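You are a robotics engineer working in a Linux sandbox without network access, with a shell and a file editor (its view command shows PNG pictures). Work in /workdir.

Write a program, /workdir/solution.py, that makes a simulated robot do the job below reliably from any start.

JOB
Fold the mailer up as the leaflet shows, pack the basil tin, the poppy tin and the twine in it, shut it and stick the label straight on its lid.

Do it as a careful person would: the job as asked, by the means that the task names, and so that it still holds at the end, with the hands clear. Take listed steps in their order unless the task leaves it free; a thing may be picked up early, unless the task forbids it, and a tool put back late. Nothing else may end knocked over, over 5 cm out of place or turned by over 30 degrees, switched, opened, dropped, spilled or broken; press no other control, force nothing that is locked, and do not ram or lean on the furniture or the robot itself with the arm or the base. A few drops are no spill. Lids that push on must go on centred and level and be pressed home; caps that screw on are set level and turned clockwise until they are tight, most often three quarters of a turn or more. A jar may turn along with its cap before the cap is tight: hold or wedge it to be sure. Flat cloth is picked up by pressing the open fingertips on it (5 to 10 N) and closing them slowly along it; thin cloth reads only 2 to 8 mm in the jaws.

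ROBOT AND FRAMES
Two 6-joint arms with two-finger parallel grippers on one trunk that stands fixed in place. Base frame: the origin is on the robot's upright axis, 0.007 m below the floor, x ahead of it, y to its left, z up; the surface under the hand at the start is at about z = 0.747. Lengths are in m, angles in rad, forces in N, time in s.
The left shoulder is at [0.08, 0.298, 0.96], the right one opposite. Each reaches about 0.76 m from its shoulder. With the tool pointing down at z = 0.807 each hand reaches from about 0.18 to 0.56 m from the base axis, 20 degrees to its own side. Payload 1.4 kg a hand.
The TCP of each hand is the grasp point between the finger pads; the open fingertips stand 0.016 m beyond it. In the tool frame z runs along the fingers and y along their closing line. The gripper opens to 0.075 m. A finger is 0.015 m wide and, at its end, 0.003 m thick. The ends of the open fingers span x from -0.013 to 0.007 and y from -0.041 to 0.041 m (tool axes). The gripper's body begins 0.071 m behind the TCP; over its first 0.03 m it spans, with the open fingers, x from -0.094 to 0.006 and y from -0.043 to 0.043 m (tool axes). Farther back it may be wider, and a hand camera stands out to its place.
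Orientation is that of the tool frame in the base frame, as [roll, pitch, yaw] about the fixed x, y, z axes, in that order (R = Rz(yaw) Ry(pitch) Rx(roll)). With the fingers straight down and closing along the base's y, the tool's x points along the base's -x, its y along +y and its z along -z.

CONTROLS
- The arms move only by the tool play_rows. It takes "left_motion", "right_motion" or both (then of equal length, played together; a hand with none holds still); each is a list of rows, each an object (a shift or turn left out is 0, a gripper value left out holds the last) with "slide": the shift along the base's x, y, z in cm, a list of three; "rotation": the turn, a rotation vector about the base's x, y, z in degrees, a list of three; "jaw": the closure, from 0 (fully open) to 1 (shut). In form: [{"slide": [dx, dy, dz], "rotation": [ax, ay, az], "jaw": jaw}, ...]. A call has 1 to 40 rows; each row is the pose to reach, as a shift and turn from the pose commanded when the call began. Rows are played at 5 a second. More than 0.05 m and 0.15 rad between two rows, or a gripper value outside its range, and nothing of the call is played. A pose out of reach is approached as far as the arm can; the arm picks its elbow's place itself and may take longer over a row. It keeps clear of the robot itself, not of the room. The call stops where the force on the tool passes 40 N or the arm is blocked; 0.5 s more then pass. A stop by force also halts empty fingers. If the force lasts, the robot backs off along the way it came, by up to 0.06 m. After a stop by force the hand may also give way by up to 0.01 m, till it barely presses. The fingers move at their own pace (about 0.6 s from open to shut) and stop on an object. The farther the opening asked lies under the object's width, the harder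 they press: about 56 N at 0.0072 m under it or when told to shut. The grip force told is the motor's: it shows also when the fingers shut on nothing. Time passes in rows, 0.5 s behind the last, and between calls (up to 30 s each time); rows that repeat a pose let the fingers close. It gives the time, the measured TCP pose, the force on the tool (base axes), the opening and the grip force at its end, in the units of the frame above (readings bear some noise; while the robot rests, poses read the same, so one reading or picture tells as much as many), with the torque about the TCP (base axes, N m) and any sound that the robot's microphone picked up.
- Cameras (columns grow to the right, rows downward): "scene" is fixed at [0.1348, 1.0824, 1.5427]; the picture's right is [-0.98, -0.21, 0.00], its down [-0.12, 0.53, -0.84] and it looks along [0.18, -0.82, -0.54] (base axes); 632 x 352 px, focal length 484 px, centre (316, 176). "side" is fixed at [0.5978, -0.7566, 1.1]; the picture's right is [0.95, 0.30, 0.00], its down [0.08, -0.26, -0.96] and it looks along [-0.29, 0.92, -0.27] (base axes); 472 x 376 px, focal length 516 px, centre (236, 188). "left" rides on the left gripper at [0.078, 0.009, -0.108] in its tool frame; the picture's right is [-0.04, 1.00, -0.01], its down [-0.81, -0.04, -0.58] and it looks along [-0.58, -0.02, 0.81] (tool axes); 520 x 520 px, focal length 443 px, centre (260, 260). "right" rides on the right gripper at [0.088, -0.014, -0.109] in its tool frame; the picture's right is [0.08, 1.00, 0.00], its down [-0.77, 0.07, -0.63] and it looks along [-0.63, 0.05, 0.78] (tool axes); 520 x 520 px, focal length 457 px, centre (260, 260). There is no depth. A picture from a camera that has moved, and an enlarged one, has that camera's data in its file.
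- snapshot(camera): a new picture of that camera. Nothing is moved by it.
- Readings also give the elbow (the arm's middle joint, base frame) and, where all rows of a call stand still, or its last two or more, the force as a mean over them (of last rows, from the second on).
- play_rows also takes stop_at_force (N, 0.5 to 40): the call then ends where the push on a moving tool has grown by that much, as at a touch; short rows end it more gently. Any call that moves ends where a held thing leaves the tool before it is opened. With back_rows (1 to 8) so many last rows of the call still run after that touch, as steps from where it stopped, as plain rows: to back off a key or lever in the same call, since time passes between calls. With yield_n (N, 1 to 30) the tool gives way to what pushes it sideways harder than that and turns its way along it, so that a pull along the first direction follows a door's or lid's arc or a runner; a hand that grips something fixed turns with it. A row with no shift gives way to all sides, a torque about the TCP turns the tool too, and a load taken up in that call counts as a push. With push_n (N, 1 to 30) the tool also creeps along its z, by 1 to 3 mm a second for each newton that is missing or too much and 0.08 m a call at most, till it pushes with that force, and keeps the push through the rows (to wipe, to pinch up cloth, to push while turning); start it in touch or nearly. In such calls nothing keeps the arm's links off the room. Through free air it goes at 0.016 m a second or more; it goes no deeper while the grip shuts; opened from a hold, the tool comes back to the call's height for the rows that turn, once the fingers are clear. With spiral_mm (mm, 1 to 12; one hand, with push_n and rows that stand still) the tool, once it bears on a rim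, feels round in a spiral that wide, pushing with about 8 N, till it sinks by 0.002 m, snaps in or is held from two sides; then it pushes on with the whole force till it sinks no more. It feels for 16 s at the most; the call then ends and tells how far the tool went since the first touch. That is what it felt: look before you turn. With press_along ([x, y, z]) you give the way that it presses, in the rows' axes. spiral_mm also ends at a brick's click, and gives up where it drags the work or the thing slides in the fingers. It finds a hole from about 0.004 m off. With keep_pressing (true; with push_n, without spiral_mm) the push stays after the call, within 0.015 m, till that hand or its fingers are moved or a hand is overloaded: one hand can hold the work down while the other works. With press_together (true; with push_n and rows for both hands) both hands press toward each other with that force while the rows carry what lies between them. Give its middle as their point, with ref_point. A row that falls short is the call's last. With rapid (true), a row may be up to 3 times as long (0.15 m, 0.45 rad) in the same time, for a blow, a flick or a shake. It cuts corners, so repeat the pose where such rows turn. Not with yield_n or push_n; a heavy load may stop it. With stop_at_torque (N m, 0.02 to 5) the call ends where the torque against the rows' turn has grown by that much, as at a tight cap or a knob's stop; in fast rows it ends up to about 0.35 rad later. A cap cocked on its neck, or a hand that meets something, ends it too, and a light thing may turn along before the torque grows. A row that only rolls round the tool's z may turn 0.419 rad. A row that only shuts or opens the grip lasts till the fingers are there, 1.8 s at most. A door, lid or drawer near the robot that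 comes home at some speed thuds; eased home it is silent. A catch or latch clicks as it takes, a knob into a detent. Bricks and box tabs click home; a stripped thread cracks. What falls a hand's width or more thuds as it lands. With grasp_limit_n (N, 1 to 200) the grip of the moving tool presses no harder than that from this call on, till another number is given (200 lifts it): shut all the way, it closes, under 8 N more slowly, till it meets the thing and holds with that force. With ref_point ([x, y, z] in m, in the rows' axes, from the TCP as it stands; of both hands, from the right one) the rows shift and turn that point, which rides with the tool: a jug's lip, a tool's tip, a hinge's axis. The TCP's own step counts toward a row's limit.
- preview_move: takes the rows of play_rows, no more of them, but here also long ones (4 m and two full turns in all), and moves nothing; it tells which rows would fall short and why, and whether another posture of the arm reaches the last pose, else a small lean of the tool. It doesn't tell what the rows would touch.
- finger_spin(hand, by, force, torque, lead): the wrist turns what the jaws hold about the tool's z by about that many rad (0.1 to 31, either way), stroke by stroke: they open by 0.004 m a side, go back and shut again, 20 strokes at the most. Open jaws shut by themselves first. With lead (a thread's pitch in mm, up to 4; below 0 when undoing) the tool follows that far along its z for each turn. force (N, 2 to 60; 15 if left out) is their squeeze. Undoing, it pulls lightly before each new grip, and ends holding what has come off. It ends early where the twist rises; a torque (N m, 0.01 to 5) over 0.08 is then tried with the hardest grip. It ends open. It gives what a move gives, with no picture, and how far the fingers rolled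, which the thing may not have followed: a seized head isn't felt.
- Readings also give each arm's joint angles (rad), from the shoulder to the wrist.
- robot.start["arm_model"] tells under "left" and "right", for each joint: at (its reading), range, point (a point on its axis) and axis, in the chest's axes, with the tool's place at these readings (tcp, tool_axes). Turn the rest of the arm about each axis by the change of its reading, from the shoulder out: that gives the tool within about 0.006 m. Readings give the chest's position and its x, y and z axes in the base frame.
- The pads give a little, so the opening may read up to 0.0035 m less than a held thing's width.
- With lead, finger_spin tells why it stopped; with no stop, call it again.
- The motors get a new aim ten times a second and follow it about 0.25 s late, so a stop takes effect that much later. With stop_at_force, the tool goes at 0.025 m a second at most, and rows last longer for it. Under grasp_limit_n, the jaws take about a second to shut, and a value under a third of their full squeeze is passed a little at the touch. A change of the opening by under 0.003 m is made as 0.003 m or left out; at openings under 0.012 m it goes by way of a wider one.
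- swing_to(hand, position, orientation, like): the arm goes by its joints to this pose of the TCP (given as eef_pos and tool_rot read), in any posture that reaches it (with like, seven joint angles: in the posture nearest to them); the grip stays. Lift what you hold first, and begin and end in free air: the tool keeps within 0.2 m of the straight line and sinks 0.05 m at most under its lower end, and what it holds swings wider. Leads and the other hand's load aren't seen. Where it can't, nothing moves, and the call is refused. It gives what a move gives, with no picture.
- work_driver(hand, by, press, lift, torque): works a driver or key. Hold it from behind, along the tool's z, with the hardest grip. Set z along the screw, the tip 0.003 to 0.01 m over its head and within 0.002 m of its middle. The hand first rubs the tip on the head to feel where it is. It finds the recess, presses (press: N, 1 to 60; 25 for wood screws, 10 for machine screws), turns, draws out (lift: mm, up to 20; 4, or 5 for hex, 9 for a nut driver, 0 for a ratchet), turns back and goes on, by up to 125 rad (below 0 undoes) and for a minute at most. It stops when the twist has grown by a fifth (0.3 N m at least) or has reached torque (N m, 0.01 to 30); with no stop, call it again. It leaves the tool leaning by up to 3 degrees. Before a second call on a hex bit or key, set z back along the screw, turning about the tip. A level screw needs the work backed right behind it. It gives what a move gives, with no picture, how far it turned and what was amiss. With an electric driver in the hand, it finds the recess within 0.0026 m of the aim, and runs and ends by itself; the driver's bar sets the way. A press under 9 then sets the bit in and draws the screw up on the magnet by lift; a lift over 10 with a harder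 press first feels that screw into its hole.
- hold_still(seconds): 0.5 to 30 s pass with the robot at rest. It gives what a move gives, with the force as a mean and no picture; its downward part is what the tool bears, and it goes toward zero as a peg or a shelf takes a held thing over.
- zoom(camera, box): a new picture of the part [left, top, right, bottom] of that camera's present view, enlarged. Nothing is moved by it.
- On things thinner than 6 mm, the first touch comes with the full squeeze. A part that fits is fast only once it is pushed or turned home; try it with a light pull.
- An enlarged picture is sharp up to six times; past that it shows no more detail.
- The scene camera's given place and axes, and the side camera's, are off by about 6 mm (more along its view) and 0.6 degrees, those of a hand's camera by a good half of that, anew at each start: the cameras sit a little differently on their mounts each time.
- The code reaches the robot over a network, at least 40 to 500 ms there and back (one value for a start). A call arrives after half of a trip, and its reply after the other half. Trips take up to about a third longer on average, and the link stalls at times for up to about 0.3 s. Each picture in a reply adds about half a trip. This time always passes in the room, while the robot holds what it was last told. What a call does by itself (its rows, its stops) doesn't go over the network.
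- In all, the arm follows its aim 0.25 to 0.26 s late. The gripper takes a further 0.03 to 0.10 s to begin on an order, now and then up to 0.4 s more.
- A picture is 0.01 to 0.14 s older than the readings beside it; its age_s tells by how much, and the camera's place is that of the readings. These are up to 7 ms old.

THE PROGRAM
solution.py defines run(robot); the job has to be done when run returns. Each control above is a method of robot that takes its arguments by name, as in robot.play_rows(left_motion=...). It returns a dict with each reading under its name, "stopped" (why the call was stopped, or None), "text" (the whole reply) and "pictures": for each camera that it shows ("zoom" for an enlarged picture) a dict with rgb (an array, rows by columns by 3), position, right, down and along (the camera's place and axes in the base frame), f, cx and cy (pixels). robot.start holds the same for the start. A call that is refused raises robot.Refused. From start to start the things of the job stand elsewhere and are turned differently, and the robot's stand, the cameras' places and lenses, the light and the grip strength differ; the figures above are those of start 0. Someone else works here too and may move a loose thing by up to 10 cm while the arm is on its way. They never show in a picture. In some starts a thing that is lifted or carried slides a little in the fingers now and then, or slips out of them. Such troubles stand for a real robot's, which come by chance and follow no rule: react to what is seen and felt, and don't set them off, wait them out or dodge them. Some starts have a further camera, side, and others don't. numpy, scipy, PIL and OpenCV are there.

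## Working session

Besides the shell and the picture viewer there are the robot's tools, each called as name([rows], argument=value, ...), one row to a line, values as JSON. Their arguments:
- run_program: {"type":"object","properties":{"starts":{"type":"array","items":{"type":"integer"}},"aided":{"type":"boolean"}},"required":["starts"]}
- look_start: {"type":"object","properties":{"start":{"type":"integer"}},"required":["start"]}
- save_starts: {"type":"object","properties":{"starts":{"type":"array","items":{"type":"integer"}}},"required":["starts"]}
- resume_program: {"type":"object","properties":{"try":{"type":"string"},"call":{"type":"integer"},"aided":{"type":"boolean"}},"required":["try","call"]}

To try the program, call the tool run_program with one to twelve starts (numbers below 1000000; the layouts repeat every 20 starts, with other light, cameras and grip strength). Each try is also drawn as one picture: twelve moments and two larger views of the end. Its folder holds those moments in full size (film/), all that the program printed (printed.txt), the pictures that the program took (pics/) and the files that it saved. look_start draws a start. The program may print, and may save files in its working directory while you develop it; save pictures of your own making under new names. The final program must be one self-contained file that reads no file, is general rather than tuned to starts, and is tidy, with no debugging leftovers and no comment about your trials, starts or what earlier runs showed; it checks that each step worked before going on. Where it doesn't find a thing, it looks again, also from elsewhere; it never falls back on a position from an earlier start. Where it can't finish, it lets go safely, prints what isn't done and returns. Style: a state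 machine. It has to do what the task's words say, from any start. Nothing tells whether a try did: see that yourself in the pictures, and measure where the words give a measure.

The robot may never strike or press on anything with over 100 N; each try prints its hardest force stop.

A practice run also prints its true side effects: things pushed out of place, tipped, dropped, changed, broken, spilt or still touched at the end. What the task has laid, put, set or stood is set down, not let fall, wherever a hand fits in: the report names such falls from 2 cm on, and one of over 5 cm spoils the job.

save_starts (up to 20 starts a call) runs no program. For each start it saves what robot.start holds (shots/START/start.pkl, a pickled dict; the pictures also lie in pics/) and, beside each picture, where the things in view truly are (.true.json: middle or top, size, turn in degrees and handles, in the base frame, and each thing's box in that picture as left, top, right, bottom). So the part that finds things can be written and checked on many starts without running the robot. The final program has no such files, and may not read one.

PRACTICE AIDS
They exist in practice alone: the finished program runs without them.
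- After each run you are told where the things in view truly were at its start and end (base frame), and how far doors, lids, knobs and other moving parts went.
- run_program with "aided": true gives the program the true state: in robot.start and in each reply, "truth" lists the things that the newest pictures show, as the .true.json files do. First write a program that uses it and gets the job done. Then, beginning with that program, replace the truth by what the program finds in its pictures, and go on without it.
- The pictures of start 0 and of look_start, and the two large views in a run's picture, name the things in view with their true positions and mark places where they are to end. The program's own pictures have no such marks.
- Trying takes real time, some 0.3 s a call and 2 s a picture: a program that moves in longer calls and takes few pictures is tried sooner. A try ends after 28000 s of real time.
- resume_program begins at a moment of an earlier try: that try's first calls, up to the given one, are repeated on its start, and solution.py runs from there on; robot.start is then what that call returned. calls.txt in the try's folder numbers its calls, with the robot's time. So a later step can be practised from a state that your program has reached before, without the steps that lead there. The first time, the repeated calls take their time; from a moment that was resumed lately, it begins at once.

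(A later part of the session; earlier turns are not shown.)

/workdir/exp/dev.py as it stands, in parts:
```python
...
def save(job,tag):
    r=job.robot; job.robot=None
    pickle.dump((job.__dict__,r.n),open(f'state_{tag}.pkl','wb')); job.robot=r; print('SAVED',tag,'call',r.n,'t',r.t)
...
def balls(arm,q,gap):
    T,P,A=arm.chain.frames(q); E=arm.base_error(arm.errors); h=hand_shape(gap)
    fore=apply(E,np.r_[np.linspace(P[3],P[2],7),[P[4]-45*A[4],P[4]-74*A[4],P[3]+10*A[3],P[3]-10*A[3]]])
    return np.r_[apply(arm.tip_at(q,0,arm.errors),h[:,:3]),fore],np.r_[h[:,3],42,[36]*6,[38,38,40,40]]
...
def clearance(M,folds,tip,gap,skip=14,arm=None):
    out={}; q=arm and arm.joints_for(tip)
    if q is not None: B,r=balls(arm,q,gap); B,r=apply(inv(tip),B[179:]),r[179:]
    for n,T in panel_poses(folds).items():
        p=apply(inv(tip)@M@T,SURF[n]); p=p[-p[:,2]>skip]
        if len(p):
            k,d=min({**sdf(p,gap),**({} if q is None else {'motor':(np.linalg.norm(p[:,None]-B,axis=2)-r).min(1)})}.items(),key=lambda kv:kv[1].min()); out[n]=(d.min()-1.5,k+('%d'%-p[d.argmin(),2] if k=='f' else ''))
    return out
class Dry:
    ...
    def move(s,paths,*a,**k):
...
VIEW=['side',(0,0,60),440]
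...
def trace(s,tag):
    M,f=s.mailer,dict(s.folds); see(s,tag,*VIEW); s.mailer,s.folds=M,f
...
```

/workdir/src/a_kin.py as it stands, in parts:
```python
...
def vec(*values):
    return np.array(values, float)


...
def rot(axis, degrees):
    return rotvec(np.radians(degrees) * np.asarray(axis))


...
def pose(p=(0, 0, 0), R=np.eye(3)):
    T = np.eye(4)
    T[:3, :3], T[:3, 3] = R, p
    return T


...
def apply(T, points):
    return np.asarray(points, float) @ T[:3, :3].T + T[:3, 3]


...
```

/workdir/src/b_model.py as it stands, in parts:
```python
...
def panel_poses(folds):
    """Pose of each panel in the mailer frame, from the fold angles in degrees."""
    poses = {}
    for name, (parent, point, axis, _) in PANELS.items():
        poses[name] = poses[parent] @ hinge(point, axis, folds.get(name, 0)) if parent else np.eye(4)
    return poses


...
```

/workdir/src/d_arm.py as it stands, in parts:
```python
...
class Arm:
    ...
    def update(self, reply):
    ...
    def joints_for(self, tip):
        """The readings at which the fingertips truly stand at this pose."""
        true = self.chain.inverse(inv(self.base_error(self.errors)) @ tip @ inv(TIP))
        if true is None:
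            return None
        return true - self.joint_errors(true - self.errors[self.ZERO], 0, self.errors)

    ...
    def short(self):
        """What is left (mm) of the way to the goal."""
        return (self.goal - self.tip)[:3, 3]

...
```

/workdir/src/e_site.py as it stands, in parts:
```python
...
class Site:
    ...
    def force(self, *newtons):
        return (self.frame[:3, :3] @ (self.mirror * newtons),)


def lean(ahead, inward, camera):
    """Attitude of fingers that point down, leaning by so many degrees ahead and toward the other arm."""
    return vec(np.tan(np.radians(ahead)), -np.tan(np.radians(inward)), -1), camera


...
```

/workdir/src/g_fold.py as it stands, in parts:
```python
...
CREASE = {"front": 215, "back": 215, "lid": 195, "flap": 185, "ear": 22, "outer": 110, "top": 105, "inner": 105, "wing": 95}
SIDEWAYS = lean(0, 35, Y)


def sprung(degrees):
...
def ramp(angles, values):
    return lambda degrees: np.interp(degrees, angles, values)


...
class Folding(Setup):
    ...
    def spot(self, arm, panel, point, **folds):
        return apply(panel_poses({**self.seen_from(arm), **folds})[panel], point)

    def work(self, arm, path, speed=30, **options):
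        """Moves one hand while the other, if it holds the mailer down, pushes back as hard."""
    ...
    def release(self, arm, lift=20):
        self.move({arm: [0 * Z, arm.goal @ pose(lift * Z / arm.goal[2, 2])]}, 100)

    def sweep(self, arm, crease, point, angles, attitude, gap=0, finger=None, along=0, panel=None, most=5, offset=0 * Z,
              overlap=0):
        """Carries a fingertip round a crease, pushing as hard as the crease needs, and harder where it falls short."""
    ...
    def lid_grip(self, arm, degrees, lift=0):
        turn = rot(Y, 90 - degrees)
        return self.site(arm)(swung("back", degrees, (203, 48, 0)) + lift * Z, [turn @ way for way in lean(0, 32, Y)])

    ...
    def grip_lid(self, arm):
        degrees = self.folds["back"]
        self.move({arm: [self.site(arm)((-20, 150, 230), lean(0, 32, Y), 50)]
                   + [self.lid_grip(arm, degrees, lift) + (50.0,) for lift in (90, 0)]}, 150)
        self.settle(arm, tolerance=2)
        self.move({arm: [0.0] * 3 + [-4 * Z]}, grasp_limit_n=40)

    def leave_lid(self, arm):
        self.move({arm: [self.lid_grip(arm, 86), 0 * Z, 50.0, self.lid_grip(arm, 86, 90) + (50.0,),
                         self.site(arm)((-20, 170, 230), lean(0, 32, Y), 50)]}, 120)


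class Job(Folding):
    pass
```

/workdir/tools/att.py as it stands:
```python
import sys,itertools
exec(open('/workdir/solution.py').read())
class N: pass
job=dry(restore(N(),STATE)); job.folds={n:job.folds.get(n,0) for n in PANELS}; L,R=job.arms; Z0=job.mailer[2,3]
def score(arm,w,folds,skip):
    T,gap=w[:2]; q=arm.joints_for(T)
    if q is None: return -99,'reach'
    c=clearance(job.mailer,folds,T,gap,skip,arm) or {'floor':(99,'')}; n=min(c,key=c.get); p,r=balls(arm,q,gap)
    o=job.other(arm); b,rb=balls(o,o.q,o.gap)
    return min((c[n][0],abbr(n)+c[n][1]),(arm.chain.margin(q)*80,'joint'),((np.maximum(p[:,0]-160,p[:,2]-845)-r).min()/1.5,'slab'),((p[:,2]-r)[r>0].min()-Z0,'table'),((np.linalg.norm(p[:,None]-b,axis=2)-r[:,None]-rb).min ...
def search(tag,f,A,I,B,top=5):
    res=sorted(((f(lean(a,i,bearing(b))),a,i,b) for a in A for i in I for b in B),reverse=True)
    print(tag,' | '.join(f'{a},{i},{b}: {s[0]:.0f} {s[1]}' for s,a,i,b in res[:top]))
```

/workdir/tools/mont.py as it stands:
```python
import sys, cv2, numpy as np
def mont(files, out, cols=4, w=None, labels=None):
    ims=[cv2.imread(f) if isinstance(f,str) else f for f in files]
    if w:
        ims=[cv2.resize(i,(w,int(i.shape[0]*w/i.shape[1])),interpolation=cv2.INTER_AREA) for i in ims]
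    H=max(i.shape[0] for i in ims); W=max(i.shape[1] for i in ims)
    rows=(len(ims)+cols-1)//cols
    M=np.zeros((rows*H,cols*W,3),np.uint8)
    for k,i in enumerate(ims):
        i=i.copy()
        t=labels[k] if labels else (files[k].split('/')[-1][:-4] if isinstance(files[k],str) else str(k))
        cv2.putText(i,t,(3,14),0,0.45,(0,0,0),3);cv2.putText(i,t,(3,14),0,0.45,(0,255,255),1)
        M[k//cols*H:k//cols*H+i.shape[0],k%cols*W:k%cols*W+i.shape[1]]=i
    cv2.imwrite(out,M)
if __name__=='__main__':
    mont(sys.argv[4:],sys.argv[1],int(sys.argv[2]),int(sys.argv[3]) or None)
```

View /workdir/v/leaflet.png

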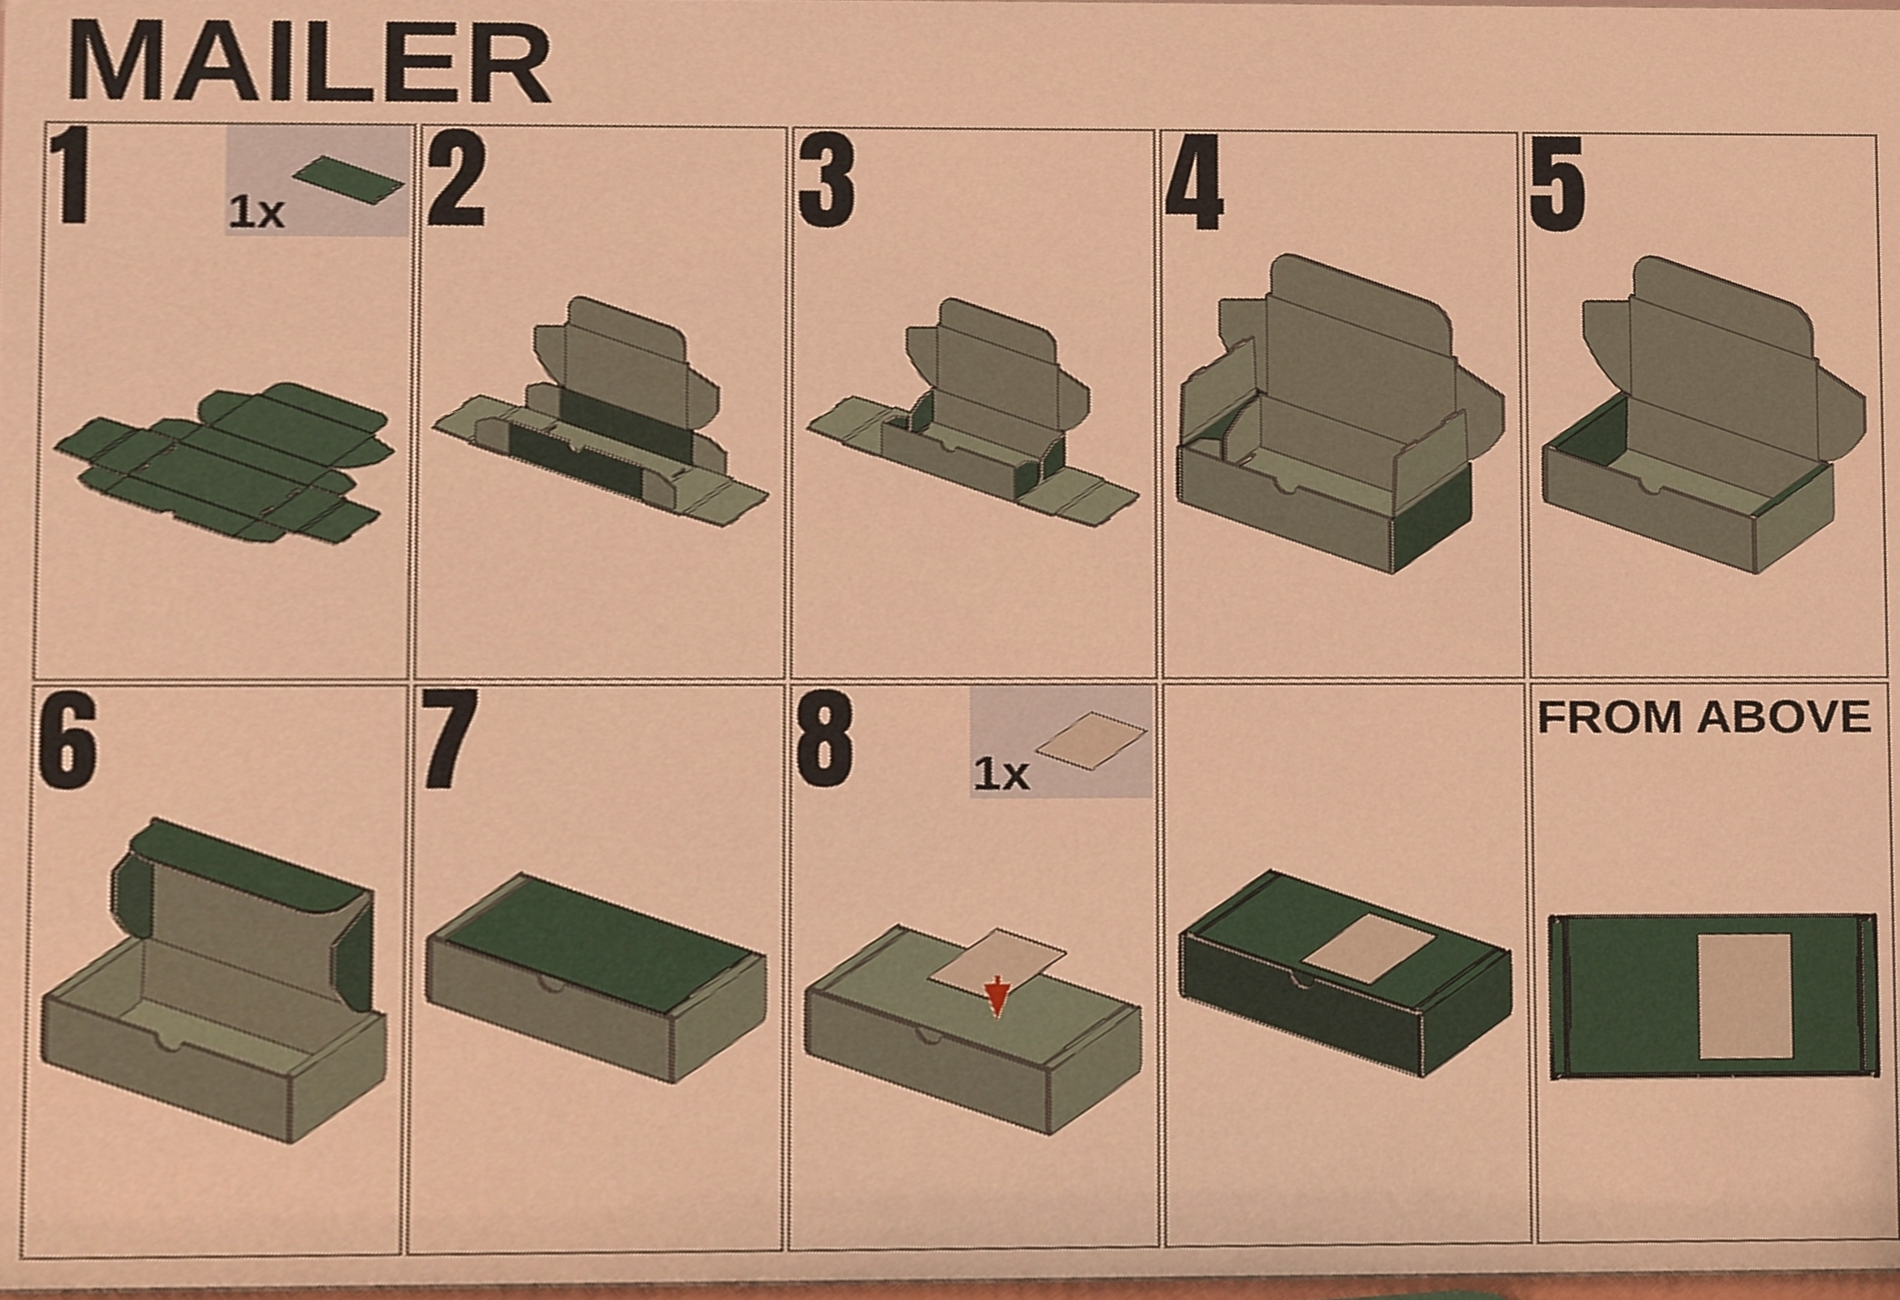

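```bash
cd /workdir && ls runs/059_start11 runs/059_start11/pics | head -60; ls runs | tail -5
```

```text
runs/059_start11:
calls.txt
film
film.png
pics
printed.txt
solution.py
state_tray.pkl

runs/059_start11/pics:
381_zoom.json
381_zoom.png
395_right.json
395_right.png
396_zoom.json
396_zoom.png
400_zoom.json
400_zoom.png
401_zoom.json
401_zoom.png
055_start11
056_start11
057_start11
058_start11
059_start11
```

```bash
cd /workdir && python3 tools/mont.py v/a.png 2 1400 runs/059_start11/pics/400_zoom.png runs/059_start11/pics/401_zoom.png; cat runs/059_start11/printed.txt | tail -12; tail -3 runs/059_start11/calls.txt
```

```text
  [320] ['stopped in row 4 (left hand): the held thing left the tool; the commanded pose is now the measured one']
  [325] ['heard: click, click']
survey [333] d [-1. -6. -1.] -0.5  LT=80 LI=99 | l[-17 153 104]F[ 3 -3  0] r[ 57 -49 146]F[2 0 4]
survey [336] d [8. 2. 0.] -0.3   |
survey [337] d [0. 0. 0.] 0.0   |
SAVED tray call 337 t 664.3
heard: click, click
335 664.3 s play_rows
336 664.7 s zoom
337 665.4 s zoom
```

View /workdir/v/a.png

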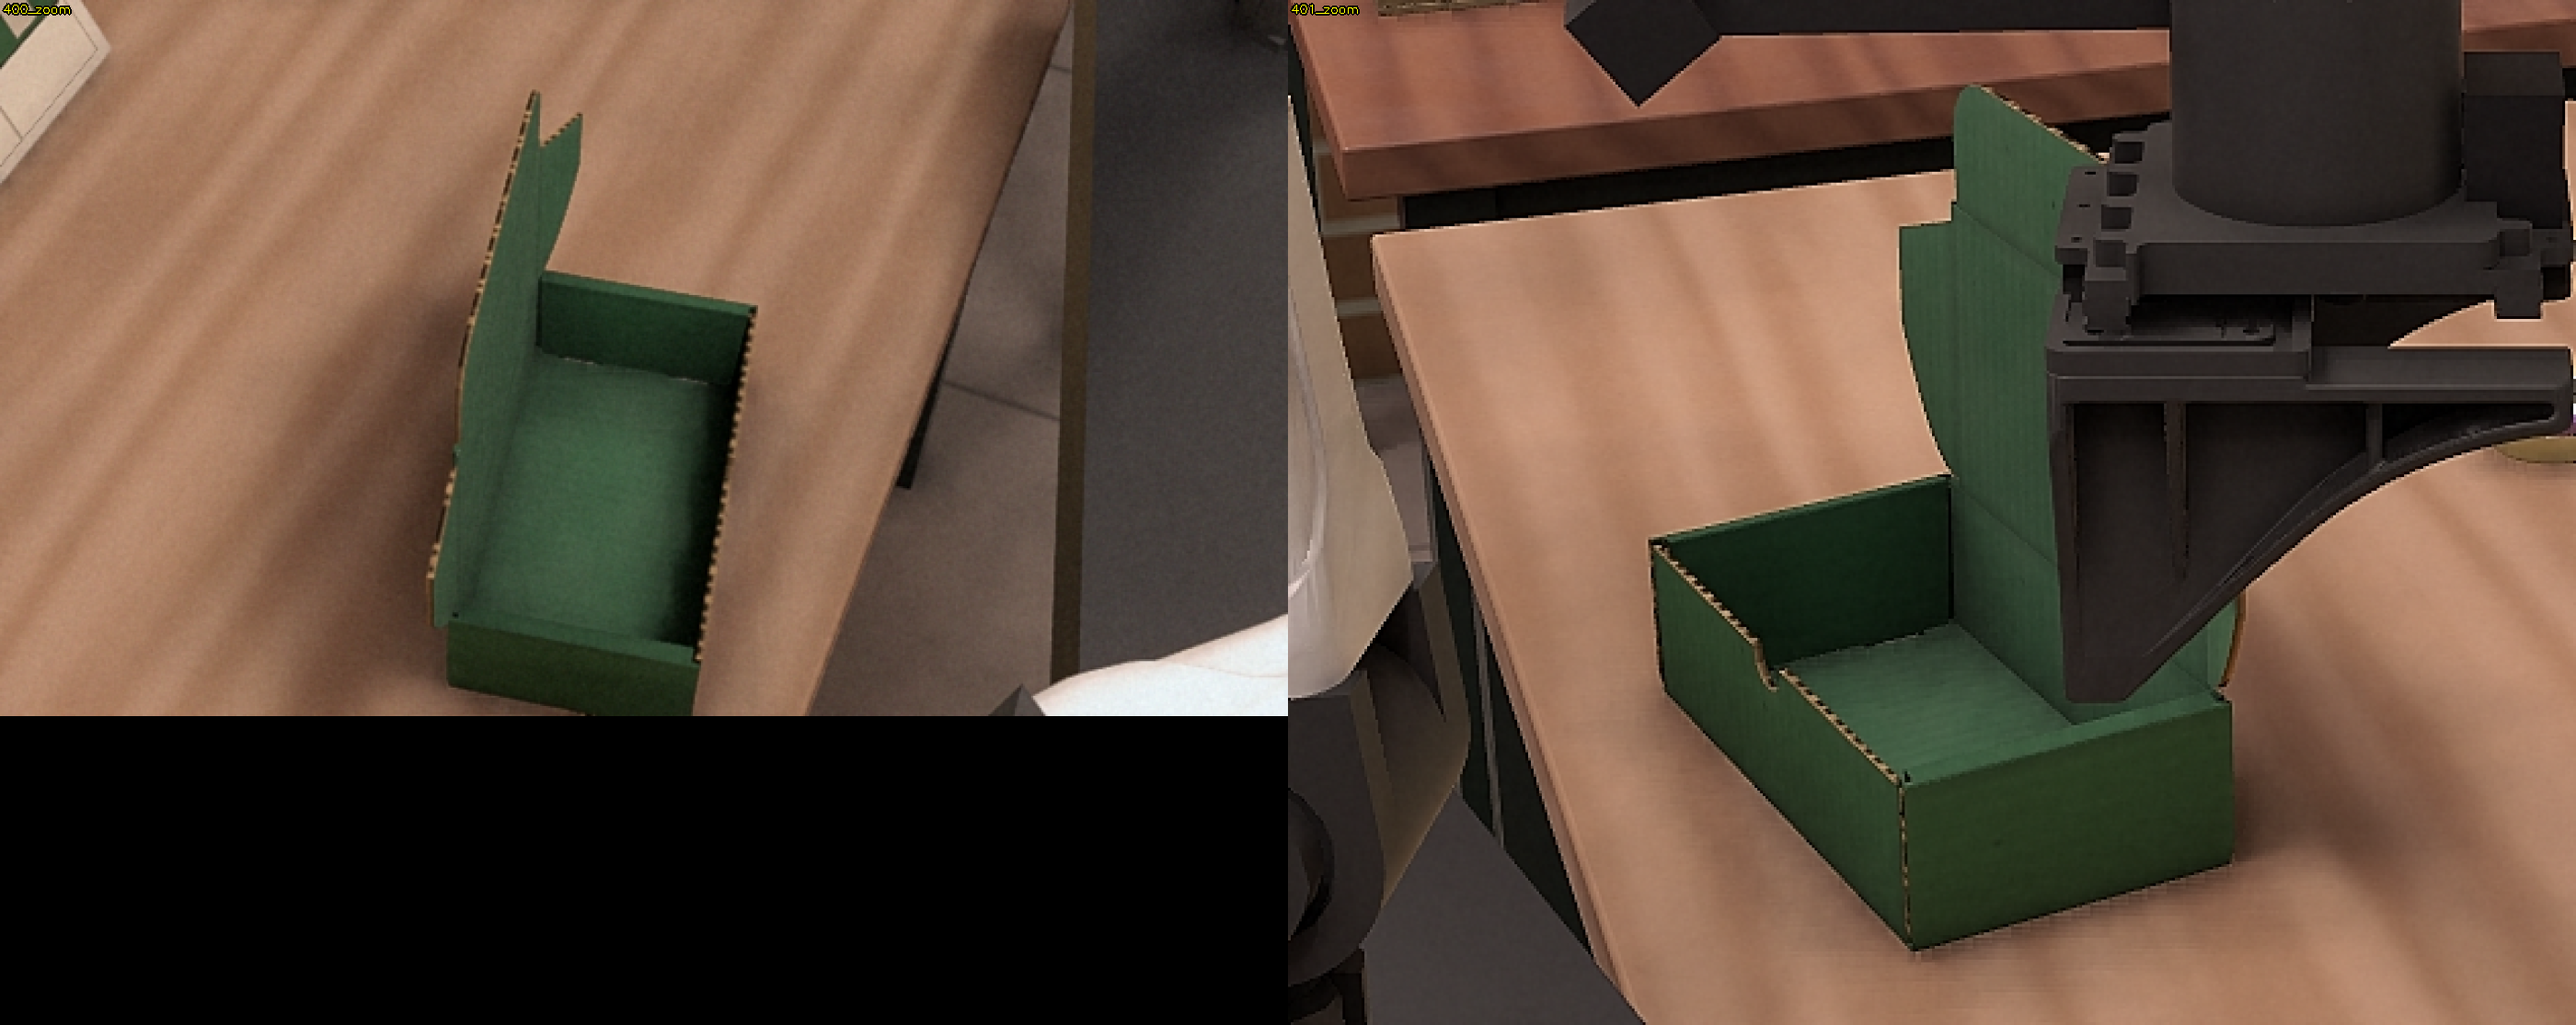

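```bash
cd /workdir && python3 - <<'P'
s=open('src/g_fold.py').read()
s=s.replace('''

class Job(Folding):''','''
    def fold_wing(self, arm, inward):
        site, attitude = self.site(arm), lean(0, inward, Y)
        start = self.spot(arm, "left wing", (164, 127, -16))
        self.move({arm: [site((20, 200, 150), attitude), site(start + vec(0, 45, 20), attitude), site(start, attitude)]}, 150)
        self.sweep(arm, "left wing", (164, 126, -3), (-10, 45, 90, 135), attitude,
                   lambda a: max(0, 38 * np.sin(np.radians(a)) + a / 11), -X, most=2)
        self.work(arm, [site((50, 62, 110), attitude, 12) + (0 * Z,), 12.0])
        self.folds[arm.side + " wing"] = 165
        self.trace('pinched %.1f' % arm.gap)

    def leave_wing(self, arm, inward):
        site, attitude = self.site(arm), lean(0, inward, Y)
        self.folds[arm.side + " wing"] = 92
        self.move({arm: [site((40, 72, 110), attitude, 44) + (0 * Z,), site((38, 105, 112), attitude, 50)]}, 40)
        self.move({arm: [site((30, 170, 140), attitude, 50)]}, 120)

    def fold_flap(self, arm):
        site, attitude = self.site(arm), lean(0, 30, Y)
        start = self.spot(arm, "flap", (250, 30, -16))
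        self.move({arm: [site(start + 35 * Z, attitude), site(start, attitude)]}, 100)
        self.sweep(arm, "flap", (250, 30, -3), (-8, 30, 70, 104), attitude,
                   lambda a: max(0, 40 * np.sin(np.radians(a)) + a / 16), -X, most=3)

    def straddle(self, arm, lid, flap):
        """Waypoint with one fingertip on the flap and the other on the lid."""
        turn = rot(Y, -np.interp(lid, (0, 30, 62), (0, 5, 24)))
        front = self.spot(arm, "flap", (250, 30, -2), lid=lid, flap=flap)
        ridge, across = self.spot(arm, "lid", (213, 30, -1.5), lid=lid), turn @ X
        normal = rot(Y, -lid) @ X
        gap = (ridge - front) @ normal / (across @ normal)
        return self.site(arm)(front, [turn @ way for way in lean(0, 30, Y)], gap, -X)


class Job(Folding):''')
open('src/g_fold.py','w').write(s)
P
cat > exp/e12.py <<'P'
STATE='/workdir/runs/059_start11/state_tray.pkl'
def steps(job):
    L,R=job.arms; VIEW[:]='scene',(20,0,110),330
    job.grip_lid(L); job.survey(); job.fold_wing(R,55); job.leave_wing(R,55); job.leave_lid(L); job.survey()
    VIEW[:]='side',(20,0,110),330
    job.grip_lid(R); job.survey(); job.fold_wing(L,70); l=job.site(L)
    job.move({L:[l((50,72,104),lean(0,70,Y),12),l((52,72,104),lean(0,70,Y),0),0.,0.,-6*Z]},grasp_limit_n=40); job.folds['left wing']=180
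    job.move({R:[0*Z,30.,job.lid_grip(R,89,85)+(30.,)]},100); job.survey(); save(job,'wings')
    job.fold_flap(R); save(job,'flap')
P
./dry e12
```

```text
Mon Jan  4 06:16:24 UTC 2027
   1 l grip_lid joint=0.11#3 
   2 l grip_lid  l:L=-3(f14) l:Fl=-3(f59)
   3 r fold_wing joint=0.10#3 
   4 r sweep/work  r:RW=-3(f18)
   5 r sweep/work  r:RW=-1(f15)
   6 r sweep/work  r:RW=2(f15)
   7 r fold_wing/work  r:L=-4(f33) r:Fl=-5(f56) r:RW=-5(f29)
   8 r leave_wing  r:L=-1(f31) r:Fl=-2(f54) r:RW=-6(f33)
   10 l leave_lid  l:L=-3(f14) l:Fl=-11(f59)
   12 r grip_lid  r:L=-3(f14) r:Fl=-3(f40)
   13 l fold_wing joint=-0.04#5 
   14 l sweep/work  l:LW=-4(f20)
   17 l fold_wing/work  l:L=-4(f45) l:Fl=-5(f51) l:LW=-4(f25)
   18 l   l:L=-6(f38) l:Fl=-0(f34) l:LW=-5(f34)
   19 r   r:L=-3(f14) r:Fl=-3(f40)
   21 rl sweep/work  r:Fl=-3(f16) l:L=-6(f38) l:Fl=-0(f34) l:LW=-5(f34)
   22 rl sweep/work  l:L=-6(f38) l:Fl=-1(f34) l:LW=-5(f34)
   23 rl sweep/work  l:L=-6(f38) l:Fl=-2(f32) l:LW=-5(f34)
calls 23 time 55
```

resume_program(try="059_start11", call=337, aided=true)

```text
start 11: the program ran to its end; ended at 746 s after 42 calls; force stops 0; side effects: post mailer lid is still touched; post mailer left dust is still touched; post mailer flap is still touched; picture: runs/060_start11/film.png
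truly, at the start (base frame, m): mailer middle [0.361, -0.058, 0.743], turned -74.0 degrees; basil tin middle [0.692, 0.145, 0.751], turned -6.0 degrees; mailer inside top [0.365, -0.057, 0.744], turned -74.0 degrees; poppy tin middle [0.63, 0.215, 0.751], turned 133.0 degrees; twine middle [0.678, 0.315, 0.751], turned 63.0 degrees; label middle [0.569, -0.436, 0.816], turned -69.0 degrees; mailer right outer wall middle [0.398, -0.184, 0.743], turned to -0.0 degrees (shut 90.0, open 0.0); mailer right front ear middle [0.319, -0.2, 0.743], turned to -0.0 degrees (shut 90.0, open 0.0); mailer right wall top middle [0.406, -0.214, 0.743], turned to 0.0 degrees (shut 90.0, open 0.0); mailer right inner wall middle [0.415, -0.243, 0.743], turned to 0.0 degrees (shut 90.0, open 0.0); mailer front wall middle [0.283, -0.081, 0.743], turned to -0.0 degrees (shut 90.0, open 0.0); mailer right back ear middle [0.472, -0.154, 0.743], turned to 0.0 degrees (shut 90.0, open 0.0); mailer back wall middle [0.439, -0.035, 0.743], turned to -0.0 degrees (shut 90.0, open 0.0); mailer right lid wing middle [0.548, -0.12, 0.743], turned to 0.0 degrees (shut 90.0, open 0.0); mailer lid middle [0.516, -0.013, 0.743], turned to -0.0 degrees (shut 90.0, open 0.0); mailer left front ear middle [0.249, 0.037, 0.743], turned to -0.0 degrees (shut 90.0, open 0.0)
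truly, at the end (base frame, m): mailer middle [0.36, 0.014, 0.743], turned -92.0 degrees; basil tin middle [0.692, 0.145, 0.751], turned -6.0 degrees; mailer inside top [0.364, 0.014, 0.744], turned -92.0 degrees; poppy tin middle [0.63, 0.215, 0.751], turned 133.0 degrees; twine middle [0.678, 0.315, 0.751], turned 63.0 degrees; label middle [0.569, -0.436, 0.816], turned -69.0 degrees; mailer left lid wing middle [0.41, 0.085, 0.851], turned to 172.0 degrees (shut 90.0, open 0.0); mailer tuck flap middle [0.398, 0.013, 0.924], turned to 21.9 degrees (shut 90.0, open 0.0); mailer lid middle [0.411, 0.013, 0.85], turned to 2.6 degrees (shut 90.0, open 0.0); mailer left wall top middle [0.362, 0.114, 0.799], turned to 80.4 degrees (shut 90.0, open 0.0); mailer left back ear middle [0.393, 0.113, 0.769], turned to 89.5 degrees (shut 90.0, open 0.0); mailer left inner wall middle [0.362, 0.111, 0.772], turned to 98.7 degrees (shut 90.0, open 0.0); mailer right lid wing middle [0.388, -0.079, 0.85], turned to 88.5 degrees (shut 90.0, open 0.0); mailer left outer wall middle [0.362, 0.118, 0.771], turned to 89.6 degrees (shut 90.0, open 0.0); mailer back wall middle [0.413, 0.013, 0.771], turned to 90.3 degrees (shut 90.0, open 0.0); mailer left front ear middle [0.332, 0.115, 0.769], turned to 89.5 degrees (shut 90.0, open 0.0)
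truly, parts that move: mailer right outer wall turns from 90 (shut) to 0 (open) degrees: -0 at the start, -0 to 89.6 on the way, 89.6 at the end; mailer right front ear turns from 90 (shut) to 0 (open) degrees: -0 at the start, -0 to 89.5 on the way, 89.5 at the end; mailer right wall top turns from 90 (shut) to 0 (open) degrees: 0 at the start, 0 to 80.5 on the way, 80.5 at the end; mailer right inner wall turns from 90 (shut) to 0 (open) degrees: 0 at the start, 0 to 98.7 on the way, 98.7 at the end; mailer front wall turns from 90 (shut) to 0 (open) degrees: -0 at the start, -0 to 89.5 on the way, 89.5 at the end; mailer right back ear turns from 90 (shut) to 0 (open) degrees: 0 at the start, 0 to 0 on the way, 0 at the end; mailer back wall turns from 90 (shut) to 0 (open) degrees: -0 at the start, -0 to 90.3 on the way, 90.3 at the end; mailer right lid wing turns from 90 (shut) to 0 (open) degrees: 0 at the start, 0 to 164.3 on the way, 88.5 at the end
survey [342] d [-0. -0. -0.] 0.0  B=89 F=89 | l[ 55  50 150]F[ 3 -1  2]
RW 45 f2.8 short 0 [345] d [-4.  2.  0.] -0.8  RW=44 | l[ 56  50 150]F[4 0 4] r[  53 -122  109]F[ 5 -3  0]
RW 90 f2.8 short -3 [347] d [-6.  3.  0.] -0.7  RW=99 | l[ 56  49 150]F[3 0 4] r[ 47 -95 112]F[ 3 -3  0]
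RW 135 f2.1 short 3 [349] d [-5.  2.  0.] -0.4 tilt[1] RW=142 | l[ 56  49 149]F[ 4 -1  4] r[ 53 -75 111]F[-4 -3  0]
pinched 11.8 [351] d [-3.  2.  0.] 0.2 tilt[1] RW=164 | l[ 56  50 149]F[4 0 3] r[ 50 -68 109]F[-3 -2  2]
survey [355] d [-2.  1.  0.] 0.5  RW=88 | r[  29 -172  140]F[ 1  1 -2]
survey [360] d [ 0.  0. -0.] 0.0   | r[ 54 -48 149]F[-3 -1  3]
LW 45 f2.8 short 3 [363] d [-6. -2.  0.] 2.6  LW=26 | l[ 61 121 112]F[ 5  6 -1] r[ 55 -48 149]F[-3 -3  6]
LW 90 f3.5 short -3 [365] d [-6. -3.  0.] 3.0  LW=98 | l[ 51  93 112]F[ 3  2 -1] r[ 55 -49 149]F[-1 -1  5]
LW 135 f2.3 short 1 [367] d [-5. -2.  0.] 2.4 tilt[1] LW=146 | l[ 56  71 111]F[-2  4  2] r[ 54 -49 148]F[-1 -2  5]
pinched 11.8 [369] d [-2. -1.  0.] 1.6 tilt[1] LW=165 | l[ 49  63 108]F[-4  2  1] r[ 53 -48 148]F[-2 -2  3]
survey [372] d [-2.  0.  0.] 1.6  LW=172 | l[ 51  64 106]F[ 0 -4  8]
SAVED wings call 372 t 734.8
Fl 30 f5.0 short 4 [375] d [-0.  2.  1.] -1.8 tilt[2] Fl=10 L=4 | l[ 50  65 105]F[-6 -1  8] r[ 56 -35 191]F[10  1  2]
Fl 70 f5.5 short 20 [377] d [-2.  3.  0.] -3.4 tilt[1] Fl=14 | l[ 49  65 106]F[-5  0  9] r[ 63 -33 189]F[8 0 7]
Fl 104 f8.0 short 8 [379] d [-2.  4. -0.] -3.5  Fl=22 | l[ 48  64 106]F[-3  0  9] r[ 73 -32 167]F[ 2 -1 12]
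SAVED flap call 379 t 745.0
```

```bash
cd /workdir && ./last 4 480 '3p;5p;6p;11,15p'
```

```text
(no output)
```

View /workdir/v/a.png

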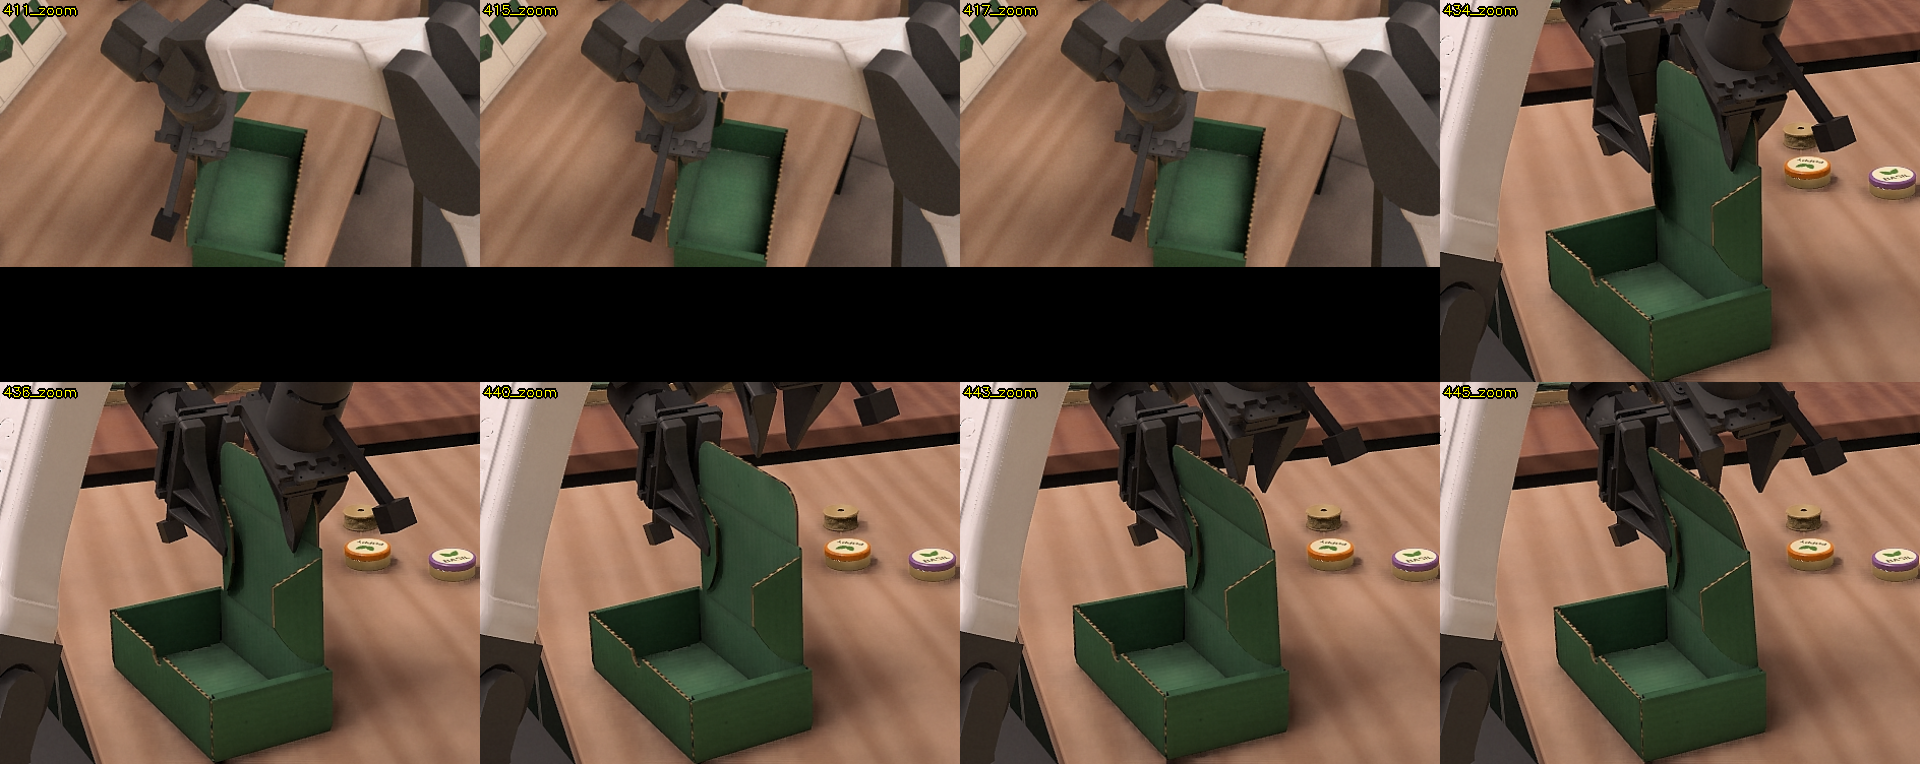

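```bash
cd /workdir && python3 - <<'P'
exec(open('tools/att.py').read())
print(L.chain.low,L.chain.high)
f=dict(job.folds); f['left wing']=172
for x in (360,380):
  job.mailer=pose((x,0,Z0))
  for cam,n in((Y,'out'),(-Y,'in')):
    for a,i,y,z in ((0,60,62,110),(0,70,62,110),(0,80,62,110),(0,85,66,110),(0,88,66,115)):
        o=[]
        for yy in (y,130,175):
            w=job.site(L)((52,yy,z),lean(a,i,cam),6); q=L.joints_for(w[0]); m=np.minimum(q-L.chain.low,L.chain.high-q); o.append('%.2f#%d'%(m.min(),m.argmin()))
        w=job.site(L)((52,y,z),lean(a,i,cam),6); p,r=balls(L,L.joints_for(w[0]),6)
        print(x,n,a,i,y,z,o,[round(clearance(job.mailer,{**f,'flap':fl},*w)['flap'][0]) for fl in(30,60,90,115)],'table',round((p[:,2]-r).min()-Z0))
P
```

```text
[-3.  -1.5  0.4 -1.5 -1.5 -2.1] [2.6 2.1 3.1 1.5 1.5 2.1]
360 out 0 60 62 110 ['0.55#4', '0.49#4', '0.39#5'] [-12, -10, -8, -8] table 74
360 out 0 70 62 110 ['0.37#4', '0.31#4', '0.19#5'] [-9, -8, -7, -6] table 49
360 out 0 80 62 110 ['0.21#4', '0.13#4', '-0.21#5'] [-2, -2, -3, -6] table 24
360 out 0 85 66 110 ['0.14#4', '0.05#4', '-0.58#5'] [7, 7, 6, 2] table 12
360 out 0 88 66 115 ['0.11#4', '-0.30#5', '-0.86#5'] [7, 6, 6, 1] table 10
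360 in 0 60 62 110 ['0.19#5', '0.48#4', '0.51#4'] [22, 21, 20, 11] table 58
360 in 0 70 62 110 ['0.11#5', '0.31#4', '0.36#4'] [30, 29, 28, 19] table 42
360 in 0 80 62 110 ['-0.17#5', '0.14#4', '0.22#4'] [36, 36, 35, 25] table 28
360 in 0 85 66 110 ['-0.48#5', '0.06#4', '0.05#3'] [39, 39, 38, 29] table 22
360 in 0 88 66 115 ['-0.80#5', '0.02#4', '-0.18#3'] [35, 35, 34, 25] table 24
380 out 0 60 62 110 ['0.54#4', '0.49#4', '0.40#5'] [-12, -10, -8, -8] table 74
380 out 0 70 62 110 ['0.36#4', '0.31#4', '0.21#5'] [-9, -8, -7, -6] table 49
380 out 0 80 62 110 ['0.20#4', '0.13#4', '-0.18#5'] [-2, -2, -3, -6] table 24
380 out 0 85 66 110 ['0.13#4', '0.05#4', '-0.55#5'] [7, 7, 6, 2] table 12
380 out 0 88 66 115 ['0.10#4', '-0.27#5', '-0.85#5'] [7, 6, 6, 1] table 10
380 in 0 60 62 110 ['0.21#5', '0.48#4', '0.51#4'] [22, 21, 20, 11] table 58
380 in 0 70 62 110 ['0.13#5', '0.31#4', '0.35#4'] [30, 29, 28, 19] table 42
380 in 0 80 62 110 ['-0.14#5', '0.14#4', '0.21#4'] [36, 36, 35, 25] table 28
380 in 0 85 66 110 ['-0.45#5', '0.06#4', '0.00#3'] [39, 39, 38, 29] table 22
380 in 0 88 66 115 ['-0.79#5', '0.02#4', '-0.25#3'] [35, 35, 34, 25] table 24
```

```bash
cd /workdir && python3 - <<'P'
exec(open('tools/att.py').read())
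f=dict(job.folds); f['left wing']=f['right wing']=90
for x in (360,385):
  job.mailer=pose((x,0,Z0))
  for i in(30,45,55):
    for lid in(0,35,70):
        o=[]
        for a in(-40,-30,-20,-10,0):
            ff={**f,'lid':lid,'flap':115}
            P=apply(panel_poses(ff)['flap'],(250,30,-2)); t=rot(Y,-(a+lid))
            w=job.site(R)(P,[t@v for v in lean(0,i,Y)],40,-X); q=R.joints_for(w[0])
            if q is None: o.append('none'); continue
            m=np.minimum(q-R.chain.low,R.chain.high-q); p,r=balls(R,q,40)
            o.append('%d:%.2f#%d s%d t%d'%(a+lid,m.min(),m.argmin(),(np.maximum(p[:,0]-160,p[:,2]-845)-r).min(),(p[:,2]-r).min()-Z0))
        print(x,i,lid,' | '.join(o))
P
```

```text
360 30 0 none | -30:-0.09#3 s218 t123 | -20:0.22#3 s219 t129 | -10:0.47#3 s208 t136 | 0:0.71#3 s198 t143
360 30 35 -5:0.83#3 s157 t104 | 5:1.03#3 s142 t108 | 15:0.95#2 s122 t107 | 25:0.80#2 s103 t107 | 35:0.66#2 s90 t107
360 30 70 30:0.59#2 s66 t52 | 40:0.48#2 s51 t52 | 50:0.39#2 s34 t52 | 60:0.33#2 s15 t53 | 70:0.02#3 s-7 t53
360 45 0 -40:-0.00#3 s212 t116 | -30:0.28#3 s218 t121 | -20:0.53#3 s214 t128 | -10:0.74#4 s206 t134 | 0:0.82#4 s198 t142
360 45 35 -5:0.80#4 s156 t103 | 5:0.90#4 s139 t106 | 15:0.76#2 s121 t106 | 25:0.62#2 s105 t106 | 35:0.49#2 s90 t106
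360 45 70 30:0.43#2 s61 t51 | 40:0.33#2 s48 t51 | 50:0.25#2 s31 t51 | 60:0.00#3 s10 t52 | 70:-0.34#3 s-13 t48
360 55 0 -40:0.29#3 s213 t110 | -30:0.45#4 s215 t113 | -20:0.51#4 s211 t116 | -10:0.58#4 s204 t119 | 0:0.65#4 s198 t123
360 55 35 -5:0.64#4 s155 t86 | 5:0.72#4 s141 t89 | 15:0.66#2 s116 t93 | 25:0.53#2 s103 t96 | 35:0.42#2 s89 t99
360 55 70 30:0.37#2 s63 t42 | 40:0.28#2 s41 t45 | 50:0.12#3 s21 t47 | 60:-0.20#3 s4 t49 | 70:-0.51#3 s-8 t45
385 30 0 none | none | -20:0.09#3 s239 t129 | -10:0.39#3 s233 t136 | 0:0.64#3 s223 t143
385 30 35 -5:0.77#3 s182 t104 | 5:0.99#3 s163 t108 | 15:1.04#2 s147 t107 | 25:0.88#2 s123 t107 | 35:0.73#2 s109 t107
385 30 70 30:0.66#2 s78 t52 | 40:0.54#2 s63 t52 | 50:0.44#2 s43 t52 | 60:0.38#2 s20 t53 | 70:0.04#3 s-6 t53
385 45 0 -40:-0.26#3 s166 t116 | -30:0.15#3 s229 t121 | -20:0.43#3 s239 t128 | -10:0.68#3 s231 t134 | 0:0.81#4 s223 t142
385 45 35 -5:0.79#4 s181 t103 | 5:0.88#4 s164 t106 | 15:0.86#2 s136 t106 | 25:0.71#2 s121 t106 | 35:0.57#2 s105 t106
385 45 70 30:0.51#2 s78 t51 | 40:0.40#2 s53 t51 | 50:0.32#2 s31 t51 | 60:0.07#3 s12 t52 | 70:-0.27#3 s-2 t48
385 55 0 -40:0.14#3 s210 t110 | -30:0.42#3 s223 t113 | -20:0.51#4 s228 t116 | -10:0.57#4 s221 t119 | 0:0.64#4 s215 t123
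385 55 35 -5:0.63#4 s178 t86 | 5:0.71#4 s166 t89 | 15:0.76#2 s141 t93 | 25:0.63#2 s117 t96 | 35:0.50#2 s94 t99
385 55 70 30:0.45#2 s88 t42 | 40:0.36#2 s66 t45 | 50:0.21#3 s46 t47 | 60:-0.10#3 s26 t49 | 70:-0.40#3 s-1 t45
```

```bash
cd /workdir && python3 - <<'P'
s=open('src/g_fold.py').read()
a=s.index('    def fold_wing'); b=s.index('class Job(Folding)')
s=s[:a]+'''    def fold_wing(self, arm):
        site, attitude = self.site(arm), WING_FORK[arm.side]
        start = self.spot(arm, "left wing", (164, 127, -16))
        self.move({arm: [site((20, 200, 170), attitude), site(start + vec(0, 45, 20), attitude), site(start, attitude)]}, 150)
        self.sweep(arm, "left wing", (164, 126, -3), (-10, 45, 90, 135), attitude,
                   lambda a: max(0, 38 * np.sin(np.radians(a)) + a / 11), -X, most=2)
        self.work(arm, [site((50, 62, 110), attitude, 11) + (0 * Z,), 11.0])
        self.folds[arm.side + " wing"] = 165
        self.trace('pinched %.1f' % arm.gap)

    def leave_wing(self, arm):
        site, attitude = self.site(arm), WING_FORK[arm.side]
        self.folds[arm.side + " wing"] = 92
        self.move({arm: [site((40, 72, 110), attitude, 44) + (0 * Z,), site((38, 105, 112), attitude, 50)]}, 40)
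        self.move({arm: [site((30, 170, 140), attitude, 50)]}, 120)

    def fold_flap(self, arm):
        site = self.site(arm)

        def attitude(degrees):
            return [rot(Y, np.interp(degrees, (0, 100), (-5, 22))) @ way for way in lean(0, 40, Y)]

        start = self.spot(arm, "flap", (248, 25, -16))
        self.move({arm: [site(start + 35 * Z, attitude(0)), site(start, attitude(0))]}, 100)
        self.sweep(arm, "flap", (248, 25, -3), (-8, 30, 60, 90, 105), attitude, ramp((0, 60, 105), (0, 45, 48)), -X, most=3)

    def straddle(self, arm, lid, flap, wider=0):
        """Waypoint with one fingertip on the flap and the other on the lid."""
        turn = rot(Y, 22 - lid)
        front = self.spot(arm, "flap", (248, 25, -3), lid=lid, flap=flap)
        gap = (self.spot(arm, "lid", (213, 25, -3), lid=lid) - front) @ rot(Y, -lid) @ X / np.cos(np.radians(22))
        attitude = [rot(Y, 22 - min(lid, 68)) @ way for way in lean(0, 40, Y)]
        return self.site(arm)(front + gap * turn @ X, attitude, gap + wider, X)

    def shut_lid(self, arm):
        site = self.site(arm)

        def step(lid, flap=118):
            along = np.interp(lid, (20, 62), (4.4, 2.5))
            across = (np.interp(lid, (0, 12), (0, CREASE["lid"])) - 25 - 17 * along) / 80
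            return self.straddle(arm, lid, flap) + site.force(*rot(Y, -lid) @ (-across, 0, -along))

        self.move({arm: [step(4, 106), step(10, 112)]}, 30)
        for lid in (20, 40, 55, 63, 71):
            self.folds.update(lid=lid, flap=118)
            self.move({arm: [step(lid - 7), step(lid)]}, 30)
            self.trace('lid %d %s' % (lid, arm.short().round()))
        self.move({arm: [self.straddle(arm, 72, 118, 25) + (-3.5 * Z,)]}, 30)
        self.trace('opened')
        for lid, press in (82, 6), (90, 10), (90, 20):
            self.move({arm: [self.straddle(arm, lid, 118, 25) + (-press * Z,)] * 2}, 30)
            self.trace('lid %d %s' % (lid, arm.short().round()))
        self.release(arm, 40)


'''+s[b:]
s=s.replace('SIDEWAYS = lean(0, 35, Y)\n','SIDEWAYS = lean(0, 35, Y)\nWING_FORK = {"left": lean(0, 62, -Y), "right": lean(0, 55, Y)}\n')
open('src/g_fold.py','w').write(s)
P
cat > exp/e12.py <<'P'
STATE='/workdir/runs/059_start11/state_tray.pkl'
def steps(job):
    L,R=job.arms; VIEW[:]='side',(20,0,110),300; tr=Job.trace; Job.trace=lambda *a:None
    job.grip_lid(L); job.fold_wing(R); job.leave_wing(R); job.leave_lid(L); job.survey()
    job.grip_lid(R); l=job.site(L); job.move({L:[l((0,200,200),lean(10,45,-X))]},150); job.fold_wing(L)
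    job.move({L:[l((51,62,110),WING_FORK['left'],0),0.,0.,-6*Z]},grasp_limit_n=40); job.folds['left wing']=172
    job.move({R:[0*Z,30.,job.lid_grip(R,89,85)+(30.,)]},100); job.survey(); save(job,'wings'); Job.trace=tr
    job.fold_flap(R); job.leave_wing(L); job.trace('free'); save(job,'flap'); VIEW[1:]=(0,0,80),260
    job.shut_lid(R); job.survey(); save(job,'shut')
P
./dry e12 | grep -E "hands|slab|motor|joint|cam|body"
```

```text
   1 l grip_lid joint=0.11#3 
   3 r fold_wing joint=0.09#3 
   35 r shut_lid slab=7 r:L=-4(f27) r:Fl=1(f42)
   36 r shut_lid slab=-6 r:L=-8(f46) r:Fl=-7(f44)
   37 r shut_lid slab=-20 r:L=-8(f46) r:Fl=-7(f44)
   38 r shut_lid/release joint=0.08#2 slab=-14 table=6 r:L=-8(f46) r:Fl=-7(f44)
```

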